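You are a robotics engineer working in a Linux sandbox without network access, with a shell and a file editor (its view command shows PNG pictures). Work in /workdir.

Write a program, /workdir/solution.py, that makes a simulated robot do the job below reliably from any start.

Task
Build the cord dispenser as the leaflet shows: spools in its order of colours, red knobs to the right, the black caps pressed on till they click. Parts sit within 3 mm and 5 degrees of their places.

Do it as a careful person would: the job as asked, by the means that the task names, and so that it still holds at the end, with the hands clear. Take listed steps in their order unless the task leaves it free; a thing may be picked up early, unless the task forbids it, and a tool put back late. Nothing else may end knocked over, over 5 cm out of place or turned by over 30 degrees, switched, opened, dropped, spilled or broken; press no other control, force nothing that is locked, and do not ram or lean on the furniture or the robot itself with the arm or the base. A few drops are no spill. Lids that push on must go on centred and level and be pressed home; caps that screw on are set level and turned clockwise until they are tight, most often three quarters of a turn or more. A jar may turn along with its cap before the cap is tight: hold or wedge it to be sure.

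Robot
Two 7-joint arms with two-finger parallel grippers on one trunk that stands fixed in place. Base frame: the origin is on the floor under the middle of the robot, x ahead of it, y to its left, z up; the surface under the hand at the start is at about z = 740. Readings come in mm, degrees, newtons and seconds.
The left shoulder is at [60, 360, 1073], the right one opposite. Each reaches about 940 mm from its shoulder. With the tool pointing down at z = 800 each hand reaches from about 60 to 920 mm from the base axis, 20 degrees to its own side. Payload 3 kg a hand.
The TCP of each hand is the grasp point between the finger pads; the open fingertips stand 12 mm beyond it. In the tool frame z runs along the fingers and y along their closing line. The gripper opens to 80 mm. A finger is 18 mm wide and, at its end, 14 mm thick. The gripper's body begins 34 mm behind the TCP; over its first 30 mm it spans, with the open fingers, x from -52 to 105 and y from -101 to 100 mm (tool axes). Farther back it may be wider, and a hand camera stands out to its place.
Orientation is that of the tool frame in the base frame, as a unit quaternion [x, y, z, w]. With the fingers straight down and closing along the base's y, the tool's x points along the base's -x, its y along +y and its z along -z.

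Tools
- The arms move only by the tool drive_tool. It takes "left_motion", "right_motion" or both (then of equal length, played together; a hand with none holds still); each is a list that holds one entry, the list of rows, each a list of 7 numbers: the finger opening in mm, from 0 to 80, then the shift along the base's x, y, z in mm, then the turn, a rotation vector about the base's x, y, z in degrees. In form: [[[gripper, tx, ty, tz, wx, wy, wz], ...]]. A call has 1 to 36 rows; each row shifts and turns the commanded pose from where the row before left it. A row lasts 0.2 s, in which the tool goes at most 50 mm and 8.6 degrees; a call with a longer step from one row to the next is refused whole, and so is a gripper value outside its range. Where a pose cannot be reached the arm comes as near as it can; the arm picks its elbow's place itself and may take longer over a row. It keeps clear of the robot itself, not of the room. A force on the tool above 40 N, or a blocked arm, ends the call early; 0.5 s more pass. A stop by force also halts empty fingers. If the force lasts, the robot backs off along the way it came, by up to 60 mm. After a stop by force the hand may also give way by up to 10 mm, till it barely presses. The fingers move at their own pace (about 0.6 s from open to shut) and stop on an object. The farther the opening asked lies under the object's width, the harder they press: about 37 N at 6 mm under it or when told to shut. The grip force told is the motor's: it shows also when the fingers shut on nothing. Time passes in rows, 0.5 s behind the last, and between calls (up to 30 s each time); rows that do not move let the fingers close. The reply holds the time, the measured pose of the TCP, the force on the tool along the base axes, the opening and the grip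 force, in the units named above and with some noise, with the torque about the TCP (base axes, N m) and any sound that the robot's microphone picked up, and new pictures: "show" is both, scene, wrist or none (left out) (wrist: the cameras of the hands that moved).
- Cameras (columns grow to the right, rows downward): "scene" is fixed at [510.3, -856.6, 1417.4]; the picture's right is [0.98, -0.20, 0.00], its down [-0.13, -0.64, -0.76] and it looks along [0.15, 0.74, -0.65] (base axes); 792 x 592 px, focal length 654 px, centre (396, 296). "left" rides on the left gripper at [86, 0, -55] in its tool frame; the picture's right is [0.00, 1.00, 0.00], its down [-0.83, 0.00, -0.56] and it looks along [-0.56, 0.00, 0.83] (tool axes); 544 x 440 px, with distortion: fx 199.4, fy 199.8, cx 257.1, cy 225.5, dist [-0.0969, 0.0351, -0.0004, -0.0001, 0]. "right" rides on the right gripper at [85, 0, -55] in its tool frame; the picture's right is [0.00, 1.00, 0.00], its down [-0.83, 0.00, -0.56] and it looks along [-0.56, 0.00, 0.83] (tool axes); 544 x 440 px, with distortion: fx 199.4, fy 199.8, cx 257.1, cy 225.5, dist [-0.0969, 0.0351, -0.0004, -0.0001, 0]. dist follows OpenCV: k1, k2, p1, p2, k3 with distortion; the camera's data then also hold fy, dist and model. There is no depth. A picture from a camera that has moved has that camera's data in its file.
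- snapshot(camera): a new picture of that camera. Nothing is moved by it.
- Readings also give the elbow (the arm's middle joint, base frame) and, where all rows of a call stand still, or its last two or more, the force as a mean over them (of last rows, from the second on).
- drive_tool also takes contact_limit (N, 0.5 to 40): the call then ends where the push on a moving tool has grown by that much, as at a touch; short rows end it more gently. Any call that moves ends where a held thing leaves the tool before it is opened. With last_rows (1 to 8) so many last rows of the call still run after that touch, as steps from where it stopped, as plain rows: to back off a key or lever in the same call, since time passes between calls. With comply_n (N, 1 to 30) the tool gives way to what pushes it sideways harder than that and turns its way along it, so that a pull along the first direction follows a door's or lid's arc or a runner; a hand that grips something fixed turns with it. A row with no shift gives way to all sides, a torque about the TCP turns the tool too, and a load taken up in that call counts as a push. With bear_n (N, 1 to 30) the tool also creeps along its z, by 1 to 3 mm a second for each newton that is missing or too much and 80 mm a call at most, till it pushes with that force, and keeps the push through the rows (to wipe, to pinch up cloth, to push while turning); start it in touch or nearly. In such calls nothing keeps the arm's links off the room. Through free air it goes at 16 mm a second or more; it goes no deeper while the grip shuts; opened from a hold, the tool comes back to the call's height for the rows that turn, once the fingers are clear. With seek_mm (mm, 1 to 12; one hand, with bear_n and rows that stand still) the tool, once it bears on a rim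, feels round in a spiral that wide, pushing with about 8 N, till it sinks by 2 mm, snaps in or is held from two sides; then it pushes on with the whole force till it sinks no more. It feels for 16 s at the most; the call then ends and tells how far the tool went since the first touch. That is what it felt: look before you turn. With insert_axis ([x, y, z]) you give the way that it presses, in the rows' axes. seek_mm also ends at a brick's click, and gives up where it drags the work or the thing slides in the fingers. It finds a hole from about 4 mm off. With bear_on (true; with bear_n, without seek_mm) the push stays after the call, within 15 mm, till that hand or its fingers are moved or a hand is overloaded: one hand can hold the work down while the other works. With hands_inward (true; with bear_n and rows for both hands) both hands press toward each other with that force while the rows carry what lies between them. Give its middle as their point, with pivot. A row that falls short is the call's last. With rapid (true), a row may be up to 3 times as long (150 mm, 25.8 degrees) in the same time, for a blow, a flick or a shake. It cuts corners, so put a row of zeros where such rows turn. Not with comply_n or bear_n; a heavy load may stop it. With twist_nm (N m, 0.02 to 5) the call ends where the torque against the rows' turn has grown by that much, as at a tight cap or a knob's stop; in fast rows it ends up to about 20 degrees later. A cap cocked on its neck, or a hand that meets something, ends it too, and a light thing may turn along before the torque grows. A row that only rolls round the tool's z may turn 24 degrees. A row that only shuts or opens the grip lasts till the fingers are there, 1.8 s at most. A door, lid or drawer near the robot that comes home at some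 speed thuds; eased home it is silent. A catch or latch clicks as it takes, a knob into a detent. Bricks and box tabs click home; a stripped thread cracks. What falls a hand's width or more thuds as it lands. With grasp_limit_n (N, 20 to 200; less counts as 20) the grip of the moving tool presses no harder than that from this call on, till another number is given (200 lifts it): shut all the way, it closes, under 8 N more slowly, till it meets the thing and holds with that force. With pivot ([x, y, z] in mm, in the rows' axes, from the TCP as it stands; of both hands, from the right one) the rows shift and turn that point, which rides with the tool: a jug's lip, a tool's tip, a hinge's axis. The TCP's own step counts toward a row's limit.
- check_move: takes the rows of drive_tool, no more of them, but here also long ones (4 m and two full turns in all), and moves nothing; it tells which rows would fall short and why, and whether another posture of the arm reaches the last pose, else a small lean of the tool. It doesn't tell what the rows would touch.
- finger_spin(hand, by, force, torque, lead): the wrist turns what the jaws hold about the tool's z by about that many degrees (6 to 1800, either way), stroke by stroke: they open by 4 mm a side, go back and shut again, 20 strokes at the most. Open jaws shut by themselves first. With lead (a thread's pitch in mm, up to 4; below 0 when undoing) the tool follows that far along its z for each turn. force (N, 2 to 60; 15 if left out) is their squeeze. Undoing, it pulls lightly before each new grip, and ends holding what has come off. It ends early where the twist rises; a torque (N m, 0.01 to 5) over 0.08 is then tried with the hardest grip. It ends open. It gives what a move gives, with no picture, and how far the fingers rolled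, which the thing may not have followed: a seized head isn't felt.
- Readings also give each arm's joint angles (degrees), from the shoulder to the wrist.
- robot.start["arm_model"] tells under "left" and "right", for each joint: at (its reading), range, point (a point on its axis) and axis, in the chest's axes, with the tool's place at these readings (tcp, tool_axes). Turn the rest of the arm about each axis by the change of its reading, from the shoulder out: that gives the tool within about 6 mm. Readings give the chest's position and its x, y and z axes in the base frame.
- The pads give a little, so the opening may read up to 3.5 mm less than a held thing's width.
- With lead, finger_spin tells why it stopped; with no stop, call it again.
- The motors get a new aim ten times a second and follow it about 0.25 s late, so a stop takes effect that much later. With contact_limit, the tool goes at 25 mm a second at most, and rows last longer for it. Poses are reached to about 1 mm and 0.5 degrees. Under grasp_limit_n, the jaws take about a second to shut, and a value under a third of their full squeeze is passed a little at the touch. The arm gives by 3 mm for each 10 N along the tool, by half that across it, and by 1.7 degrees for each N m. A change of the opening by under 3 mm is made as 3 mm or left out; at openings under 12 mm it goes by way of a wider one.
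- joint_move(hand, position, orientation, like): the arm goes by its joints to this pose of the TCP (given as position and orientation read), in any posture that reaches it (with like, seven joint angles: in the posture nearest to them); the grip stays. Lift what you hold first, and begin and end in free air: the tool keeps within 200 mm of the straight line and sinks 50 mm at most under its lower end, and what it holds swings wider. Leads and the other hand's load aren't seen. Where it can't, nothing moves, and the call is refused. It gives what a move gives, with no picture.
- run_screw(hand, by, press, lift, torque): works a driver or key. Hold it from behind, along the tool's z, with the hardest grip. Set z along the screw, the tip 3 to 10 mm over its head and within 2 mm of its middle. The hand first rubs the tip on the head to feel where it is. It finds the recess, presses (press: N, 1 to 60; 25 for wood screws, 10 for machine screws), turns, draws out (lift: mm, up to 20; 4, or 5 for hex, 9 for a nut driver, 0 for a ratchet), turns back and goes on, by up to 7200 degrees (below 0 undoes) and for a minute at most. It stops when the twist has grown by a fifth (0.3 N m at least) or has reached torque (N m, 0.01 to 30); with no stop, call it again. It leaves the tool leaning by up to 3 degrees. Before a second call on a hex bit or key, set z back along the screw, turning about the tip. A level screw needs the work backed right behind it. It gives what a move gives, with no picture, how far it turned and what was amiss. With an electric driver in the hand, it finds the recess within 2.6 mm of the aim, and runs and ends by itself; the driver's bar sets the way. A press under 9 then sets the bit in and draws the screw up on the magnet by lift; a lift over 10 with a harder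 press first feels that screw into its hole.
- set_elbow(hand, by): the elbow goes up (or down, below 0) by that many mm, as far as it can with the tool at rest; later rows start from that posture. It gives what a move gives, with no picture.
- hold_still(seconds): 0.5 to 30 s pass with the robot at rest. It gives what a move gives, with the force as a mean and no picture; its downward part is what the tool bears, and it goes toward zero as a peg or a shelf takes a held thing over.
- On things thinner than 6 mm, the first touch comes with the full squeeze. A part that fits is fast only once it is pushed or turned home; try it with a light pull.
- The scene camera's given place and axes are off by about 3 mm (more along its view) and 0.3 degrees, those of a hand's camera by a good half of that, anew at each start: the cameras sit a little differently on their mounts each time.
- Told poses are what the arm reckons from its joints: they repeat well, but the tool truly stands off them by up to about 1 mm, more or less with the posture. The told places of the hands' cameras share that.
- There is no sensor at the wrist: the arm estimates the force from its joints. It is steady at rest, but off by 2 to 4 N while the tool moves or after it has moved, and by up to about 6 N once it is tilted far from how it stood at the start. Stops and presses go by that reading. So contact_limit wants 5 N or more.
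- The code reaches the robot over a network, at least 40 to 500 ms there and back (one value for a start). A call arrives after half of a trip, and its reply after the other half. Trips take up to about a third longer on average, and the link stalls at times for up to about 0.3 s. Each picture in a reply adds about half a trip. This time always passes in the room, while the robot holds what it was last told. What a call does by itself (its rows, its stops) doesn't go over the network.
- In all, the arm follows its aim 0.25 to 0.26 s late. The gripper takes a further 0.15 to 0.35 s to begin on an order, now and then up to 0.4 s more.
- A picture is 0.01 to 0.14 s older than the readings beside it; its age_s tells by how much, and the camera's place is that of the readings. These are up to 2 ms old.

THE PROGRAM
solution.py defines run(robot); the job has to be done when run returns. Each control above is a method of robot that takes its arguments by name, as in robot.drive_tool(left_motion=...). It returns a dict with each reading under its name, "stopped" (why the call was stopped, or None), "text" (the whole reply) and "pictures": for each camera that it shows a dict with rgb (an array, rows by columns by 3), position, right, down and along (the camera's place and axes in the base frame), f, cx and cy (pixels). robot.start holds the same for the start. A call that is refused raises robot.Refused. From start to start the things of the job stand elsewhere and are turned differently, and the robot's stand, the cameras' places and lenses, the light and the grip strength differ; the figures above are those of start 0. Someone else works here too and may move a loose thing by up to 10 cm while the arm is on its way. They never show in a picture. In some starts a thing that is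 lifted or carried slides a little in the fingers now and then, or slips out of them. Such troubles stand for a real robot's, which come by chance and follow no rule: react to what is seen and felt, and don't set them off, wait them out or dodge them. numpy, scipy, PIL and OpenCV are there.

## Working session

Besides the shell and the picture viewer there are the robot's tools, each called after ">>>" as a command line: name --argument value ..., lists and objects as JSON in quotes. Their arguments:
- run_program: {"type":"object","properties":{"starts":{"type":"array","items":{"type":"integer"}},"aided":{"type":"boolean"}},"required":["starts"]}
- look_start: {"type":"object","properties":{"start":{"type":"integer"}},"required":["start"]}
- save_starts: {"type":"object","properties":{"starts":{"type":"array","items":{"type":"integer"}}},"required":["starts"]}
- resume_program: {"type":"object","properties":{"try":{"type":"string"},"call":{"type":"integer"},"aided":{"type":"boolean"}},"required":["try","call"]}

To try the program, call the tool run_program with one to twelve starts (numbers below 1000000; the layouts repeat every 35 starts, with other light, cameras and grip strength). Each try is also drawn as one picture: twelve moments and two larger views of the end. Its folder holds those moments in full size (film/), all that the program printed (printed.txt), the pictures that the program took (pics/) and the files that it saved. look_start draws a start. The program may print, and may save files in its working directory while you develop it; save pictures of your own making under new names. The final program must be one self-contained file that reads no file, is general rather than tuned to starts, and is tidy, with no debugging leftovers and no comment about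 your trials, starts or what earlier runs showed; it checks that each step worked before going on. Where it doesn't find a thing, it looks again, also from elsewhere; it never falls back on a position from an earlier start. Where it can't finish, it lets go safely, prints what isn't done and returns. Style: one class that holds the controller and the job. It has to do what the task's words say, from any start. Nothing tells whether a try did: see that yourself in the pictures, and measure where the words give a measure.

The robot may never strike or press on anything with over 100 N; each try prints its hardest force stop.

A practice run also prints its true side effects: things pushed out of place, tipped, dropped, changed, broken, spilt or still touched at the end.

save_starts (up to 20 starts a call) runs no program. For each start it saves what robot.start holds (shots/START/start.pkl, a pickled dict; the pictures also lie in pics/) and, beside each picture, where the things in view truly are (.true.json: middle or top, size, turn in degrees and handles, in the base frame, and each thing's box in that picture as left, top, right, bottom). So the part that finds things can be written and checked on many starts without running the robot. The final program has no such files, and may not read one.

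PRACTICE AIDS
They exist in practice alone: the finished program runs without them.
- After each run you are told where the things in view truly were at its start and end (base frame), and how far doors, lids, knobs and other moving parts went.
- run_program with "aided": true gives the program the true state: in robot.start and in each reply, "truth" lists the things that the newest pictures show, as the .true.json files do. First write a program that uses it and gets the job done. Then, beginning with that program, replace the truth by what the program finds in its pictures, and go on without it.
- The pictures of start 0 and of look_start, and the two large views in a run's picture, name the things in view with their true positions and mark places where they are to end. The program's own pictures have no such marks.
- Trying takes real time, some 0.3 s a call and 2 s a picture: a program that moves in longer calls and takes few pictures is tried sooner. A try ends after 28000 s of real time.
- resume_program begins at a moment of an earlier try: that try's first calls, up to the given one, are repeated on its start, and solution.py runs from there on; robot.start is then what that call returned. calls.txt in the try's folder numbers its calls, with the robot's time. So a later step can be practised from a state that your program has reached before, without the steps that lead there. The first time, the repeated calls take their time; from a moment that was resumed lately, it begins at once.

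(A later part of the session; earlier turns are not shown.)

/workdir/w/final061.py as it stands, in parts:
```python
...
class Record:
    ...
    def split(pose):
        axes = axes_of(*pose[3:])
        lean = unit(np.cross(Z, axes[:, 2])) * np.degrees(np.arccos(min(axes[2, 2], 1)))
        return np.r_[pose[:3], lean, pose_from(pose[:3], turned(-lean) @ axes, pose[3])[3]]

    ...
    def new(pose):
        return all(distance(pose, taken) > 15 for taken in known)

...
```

>>> resume_program --try "061_start1071" --call 44

```text
start 1071: the program ran to its end; ended at 144 s after 1 calls; force stops 1, the hardest at 40 N; side effects: cd cheek2 is still touched; picture: runs/065_start1071/film.png
truly, at the start (base frame, mm): dispenser plinth middle [704.0, -133.0, 757.0], turned -121.0 degrees; dispenser cheek middle [788.0, -355.0, 781.0], turned -92.0 degrees; dispenser cheek middle [785.0, -435.0, 781.0], turned -92.0 degrees; cherry cord spool middle [767.0, 80.0, 765.0], turned 0.0 degrees; tangerine cord spool middle [705.0, 160.0, 765.0], turned 0.0 degrees; canary cord spool middle [829.0, 80.0, 765.0], turned 0.0 degrees; fern cord spool middle [705.0, 80.0, 765.0], turned 0.0 degrees; cobalt cord spool middle [829.0, 160.0, 765.0], turned 0.0 degrees; iris cord spool middle [767.0, 160.0, 765.0], turned 0.0 degrees; spool rod middle [636.0, -392.0, 767.0], turned 178.0 degrees; spool rod middle [691.0, -393.0, 767.0], turned 178.0 degrees; rod cap middle [644.0, 160.0, 761.0], turned 180.0 degrees; rod cap middle [644.0, 80.0, 761.0], turned 180.0 degrees; spool board middle [740.0, 120.0, 749.0], turned -90.0 degrees; spool pack middle [622.0, 375.0, 759.0], turned -95.0 degrees; spool pack middle [710.0, 375.0, 759.0], turned -84.0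 degrees
truly, at the end (base frame, mm): dispenser plinth middle [652.0, -71.0, 757.0], turned -91.0 degrees; dispenser cheek middle [650.0, -145.0, 783.0], turned -91.0 degrees; dispenser cheek middle [655.0, 4.0, 795.0], turned -91.0 degrees; cherry cord spool middle [767.0, 80.0, 765.0], turned 0.0 degrees; tangerine cord spool middle [705.0, 160.0, 765.0], turned 0.0 degrees; canary cord spool middle [829.0, 80.0, 765.0], turned 0.0 degrees; fern cord spool middle [705.0, 80.0, 765.0], turned 0.0 degrees; cobalt cord spool middle [829.0, 160.0, 765.0], turned 0.0 degrees; iris cord spool middle [767.0, 160.0, 765.0], turned 0.0 degrees; spool rod middle [636.0, -392.0, 767.0], turned 178.0 degrees; spool rod middle [691.0, -393.0, 767.0], turned 178.0 degrees; rod cap middle [644.0, 160.0, 761.0], turned 180.0 degrees; rod cap middle [644.0, 80.0, 761.0], turned 180.0 degrees; spool board middle [740.0, 120.0, 749.0], turned -90.0 degrees; spool pack middle [622.0, 469.0, 759.0], turned -86.0 degrees; spool pack middle [622.0, 375.0, 759.0], turned -95.0 degrees
time_s: 143.8
right_position: [653.4, 3.9, 804.1]
right_orientation: [0.012, 0.997, -0.002, 0.073]
right_force: [0.5, 0.6, 0.0]
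right_moment: [-0.17, 0.12, -0.26]
right_grip_width: 9.0
right_finger_force: 40.2
right_joint angles: [32.3, 43.6, -0.4, 97.2, -8.2, 32.5, 40.1]
right_elbow: [294.9, -212.0, 1245.1]
right joints allow a turn about the tool's z of: [110.0, -280.0]
stops so far: 1, the hardest at 40 N
stopped in row 7 (right hand): the force on the tool passed its limit at 40 N (the readings are from after the stop); the commanded pose is now the measured one
```

```bash
cd /workdir; cp w/final061.py solution.py; cmp solution.py runs/061_start1071/solution.py && echo restored
```

```text
restored
```

```bash
cd /workdir; python3 - <<'EOF'
from PIL import Image, ImageDraw
import glob
ims=[]
for d in sorted(glob.glob('runs/061_start*')):
    p=sorted(glob.glob(d+'/pics/*left.png'))[-1]
    im=Image.open(p).convert('RGB'); w,h=im.size
    im=im.crop((w//2-150,h//2-130,w//2+130,h//2+70)).rotate(180).resize((392,280),Image.LANCZOS); ImageDraw.Draw(im).text((4,266),d[-4:],fill='black'); ims.append(im)
M=Image.new('RGB',(392*4,840))
for i,im in enumerate(ims): M.paste(im,(i%4*392,i//4*280))
M.save('w/m061.png')
EOF
cat > solution.py <<'EOF'
def run(robot):
    print("\n".join(l for l in robot.start["text"].split("\n") if "_position" in l or "_force" in l or "stop" in l or "heard" in l))
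EOF
```

```text
(no output)
```

>>> resume_program --try "061_start1046" --call 292

```text
start 1046: the program ran to its end; ended at 783 s after 0 calls; force stops 1, the hardest at 42 N; side effects: none; picture: runs/066_start1046/film.png
truly, at the start (base frame, mm): dispenser plinth middle [719.0, -88.0, 757.0], turned -55.0 degrees; dispenser cheek middle [791.0, -325.0, 781.0], turned -97.0 degrees; dispenser cheek middle [781.0, -405.0, 781.0], turned -97.0 degrees; cherry cord spool middle [767.0, 130.0, 765.0], turned 0.0 degrees; tangerine cord spool middle [705.0, 210.0, 765.0], turned 0.0 degrees; canary cord spool middle [829.0, 130.0, 765.0], turned 0.0 degrees; fern cord spool middle [705.0, 130.0, 765.0], turned 0.0 degrees; cobalt cord spool middle [829.0, 210.0, 765.0], turned 0.0 degrees; iris cord spool middle [767.0, 210.0, 765.0], turned 0.0 degrees; spool rod middle [636.0, -348.0, 767.0], turned 173.0 degrees; spool rod middle [691.0, -355.0, 767.0], turned 173.0 degrees; rod cap middle [644.0, 210.0, 761.0], turned 180.0 degrees; rod cap middle [644.0, 130.0, 761.0], turned 180.0 degrees; spool board middle [740.0, 170.0, 749.0], turned -90.0 degrees; rod board middle [731.0, -358.0, 753.0], turned -97.0 degrees; spool pack middle [622.0, 425.0, 759.0], turned -95.0 degrees
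truly, at the end (base frame, mm): dispenser plinth middle [668.0, -42.0, 757.0], turned -91.0 degrees; dispenser cheek middle [668.0, -116.0, 782.0], turned -91.0 degrees; dispenser cheek middle [669.0, 33.0, 782.0], turned -91.0 degrees; cherry cord spool middle [641.0, 3.0, 782.0], turned -1.0 degrees; tangerine cord spool middle [641.0, -43.0, 782.0], turned -1.0 degrees; canary cord spool middle [640.0, -87.0, 783.0], turned -1.0 degrees; fern cord spool middle [697.0, 3.0, 782.0], turned -1.0 degrees; cobalt cord spool middle [697.0, -43.0, 783.0], turned -1.0 degrees; iris cord spool middle [696.0, -88.0, 782.0], turned -1.0 degrees; spool rod middle [640.0, -45.0, 782.0], turned 179.0 degrees; spool rod middle [696.0, -47.0, 782.0], turned 179.0 degrees; rod cap middle [697.0, 46.0, 782.0], turned 179.0 degrees; rod cap middle [641.0, 48.0, 782.0], turned 0.0 degrees; spool board middle [741.0, 169.0, 749.0], turned -90.0 degrees; rod board middle [731.0, -358.0, 753.0], turned -97.0 degrees; leaflet middle [999.0, -120.0, 873.0], turned -89.0 degrees
left_position: [696.5, 73.8, 785.6]
left_force: [1.2, 0.9, -2.5]
left_finger_force: 0.1
right_position: [694.9, -158.9, 785.4]
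right_force: [0.8, -0.4, -0.1]
right_finger_force: 31.0
stops so far: 1, the hardest at 42 N
```

```bash
cd /workdir; cp w/final061.py solution.py; cmp solution.py runs/061_start1046/solution.py && echo restored
```

```text
restored
```

View /workdir/w/m061.png

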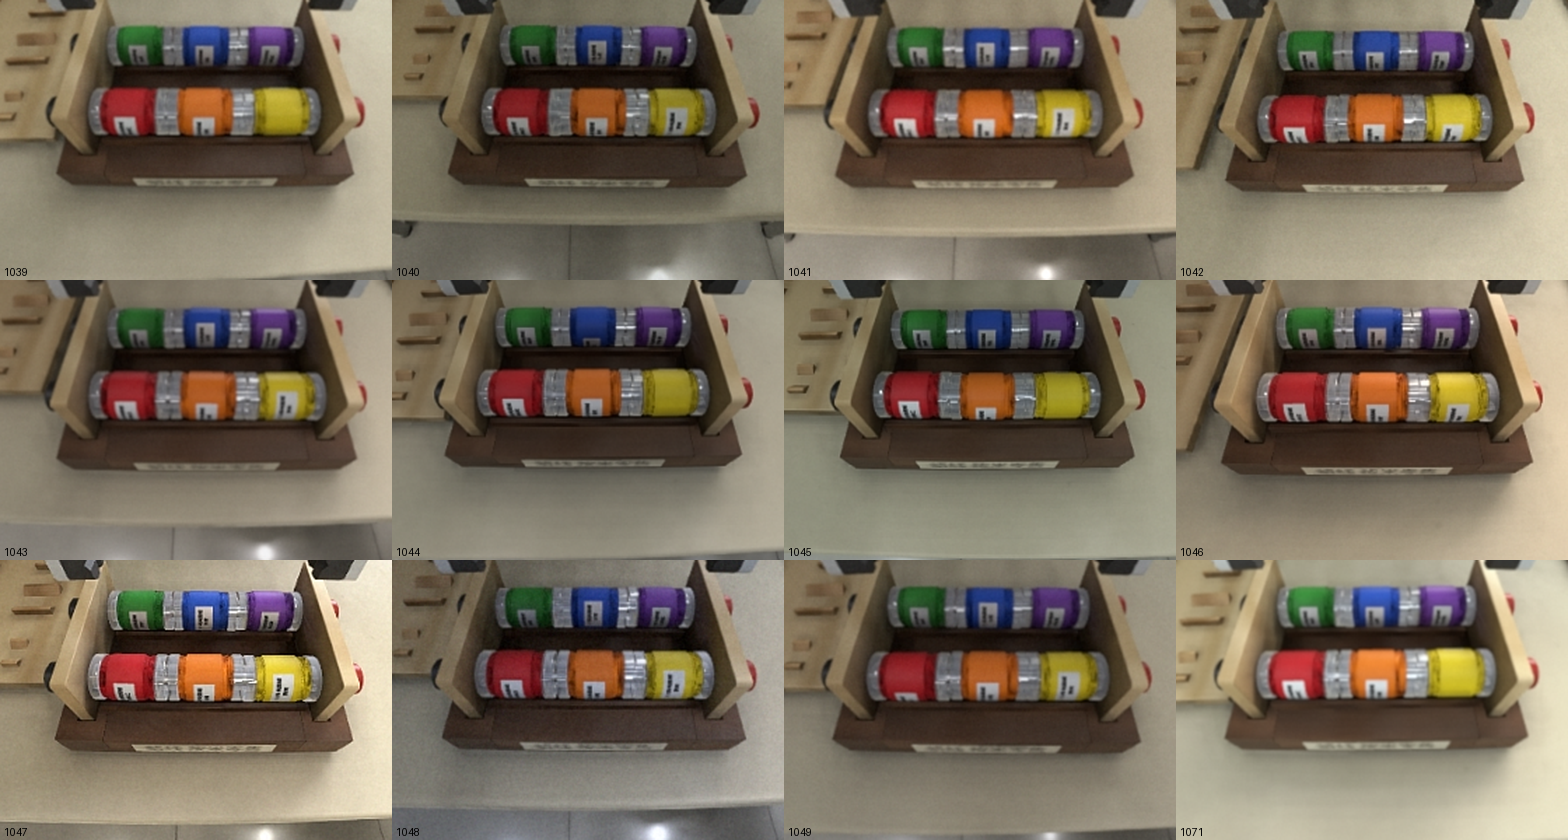

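```bash
cd /workdir && cmp solution.py w/final061.py && echo same_as_final && for f in runs/061_*/solution.py; do cmp solution.py "$f" && echo "same as $f"; done; python3 -m py_compile solution.py && echo compiles; wc -l solution.py; grep -nE "open\(|truth|pickle|imwrite|\.save\(" solution.py || echo "no file access or truth use"
```

```text
same_as_final
same as runs/061_start1039/solution.py
same as runs/061_start1040/solution.py
same as runs/061_start1041/solution.py
same as runs/061_start1042/solution.py
same as runs/061_start1043/solution.py
same as runs/061_start1044/solution.py
same as runs/061_start1045/solution.py
same as runs/061_start1046/solution.py
same as runs/061_start1047/solution.py
same as runs/061_start1048/solution.py
same as runs/061_start1049/solution.py
same as runs/061_start1071/solution.py
compiles
2184 solution.py
no file access or truth use
```

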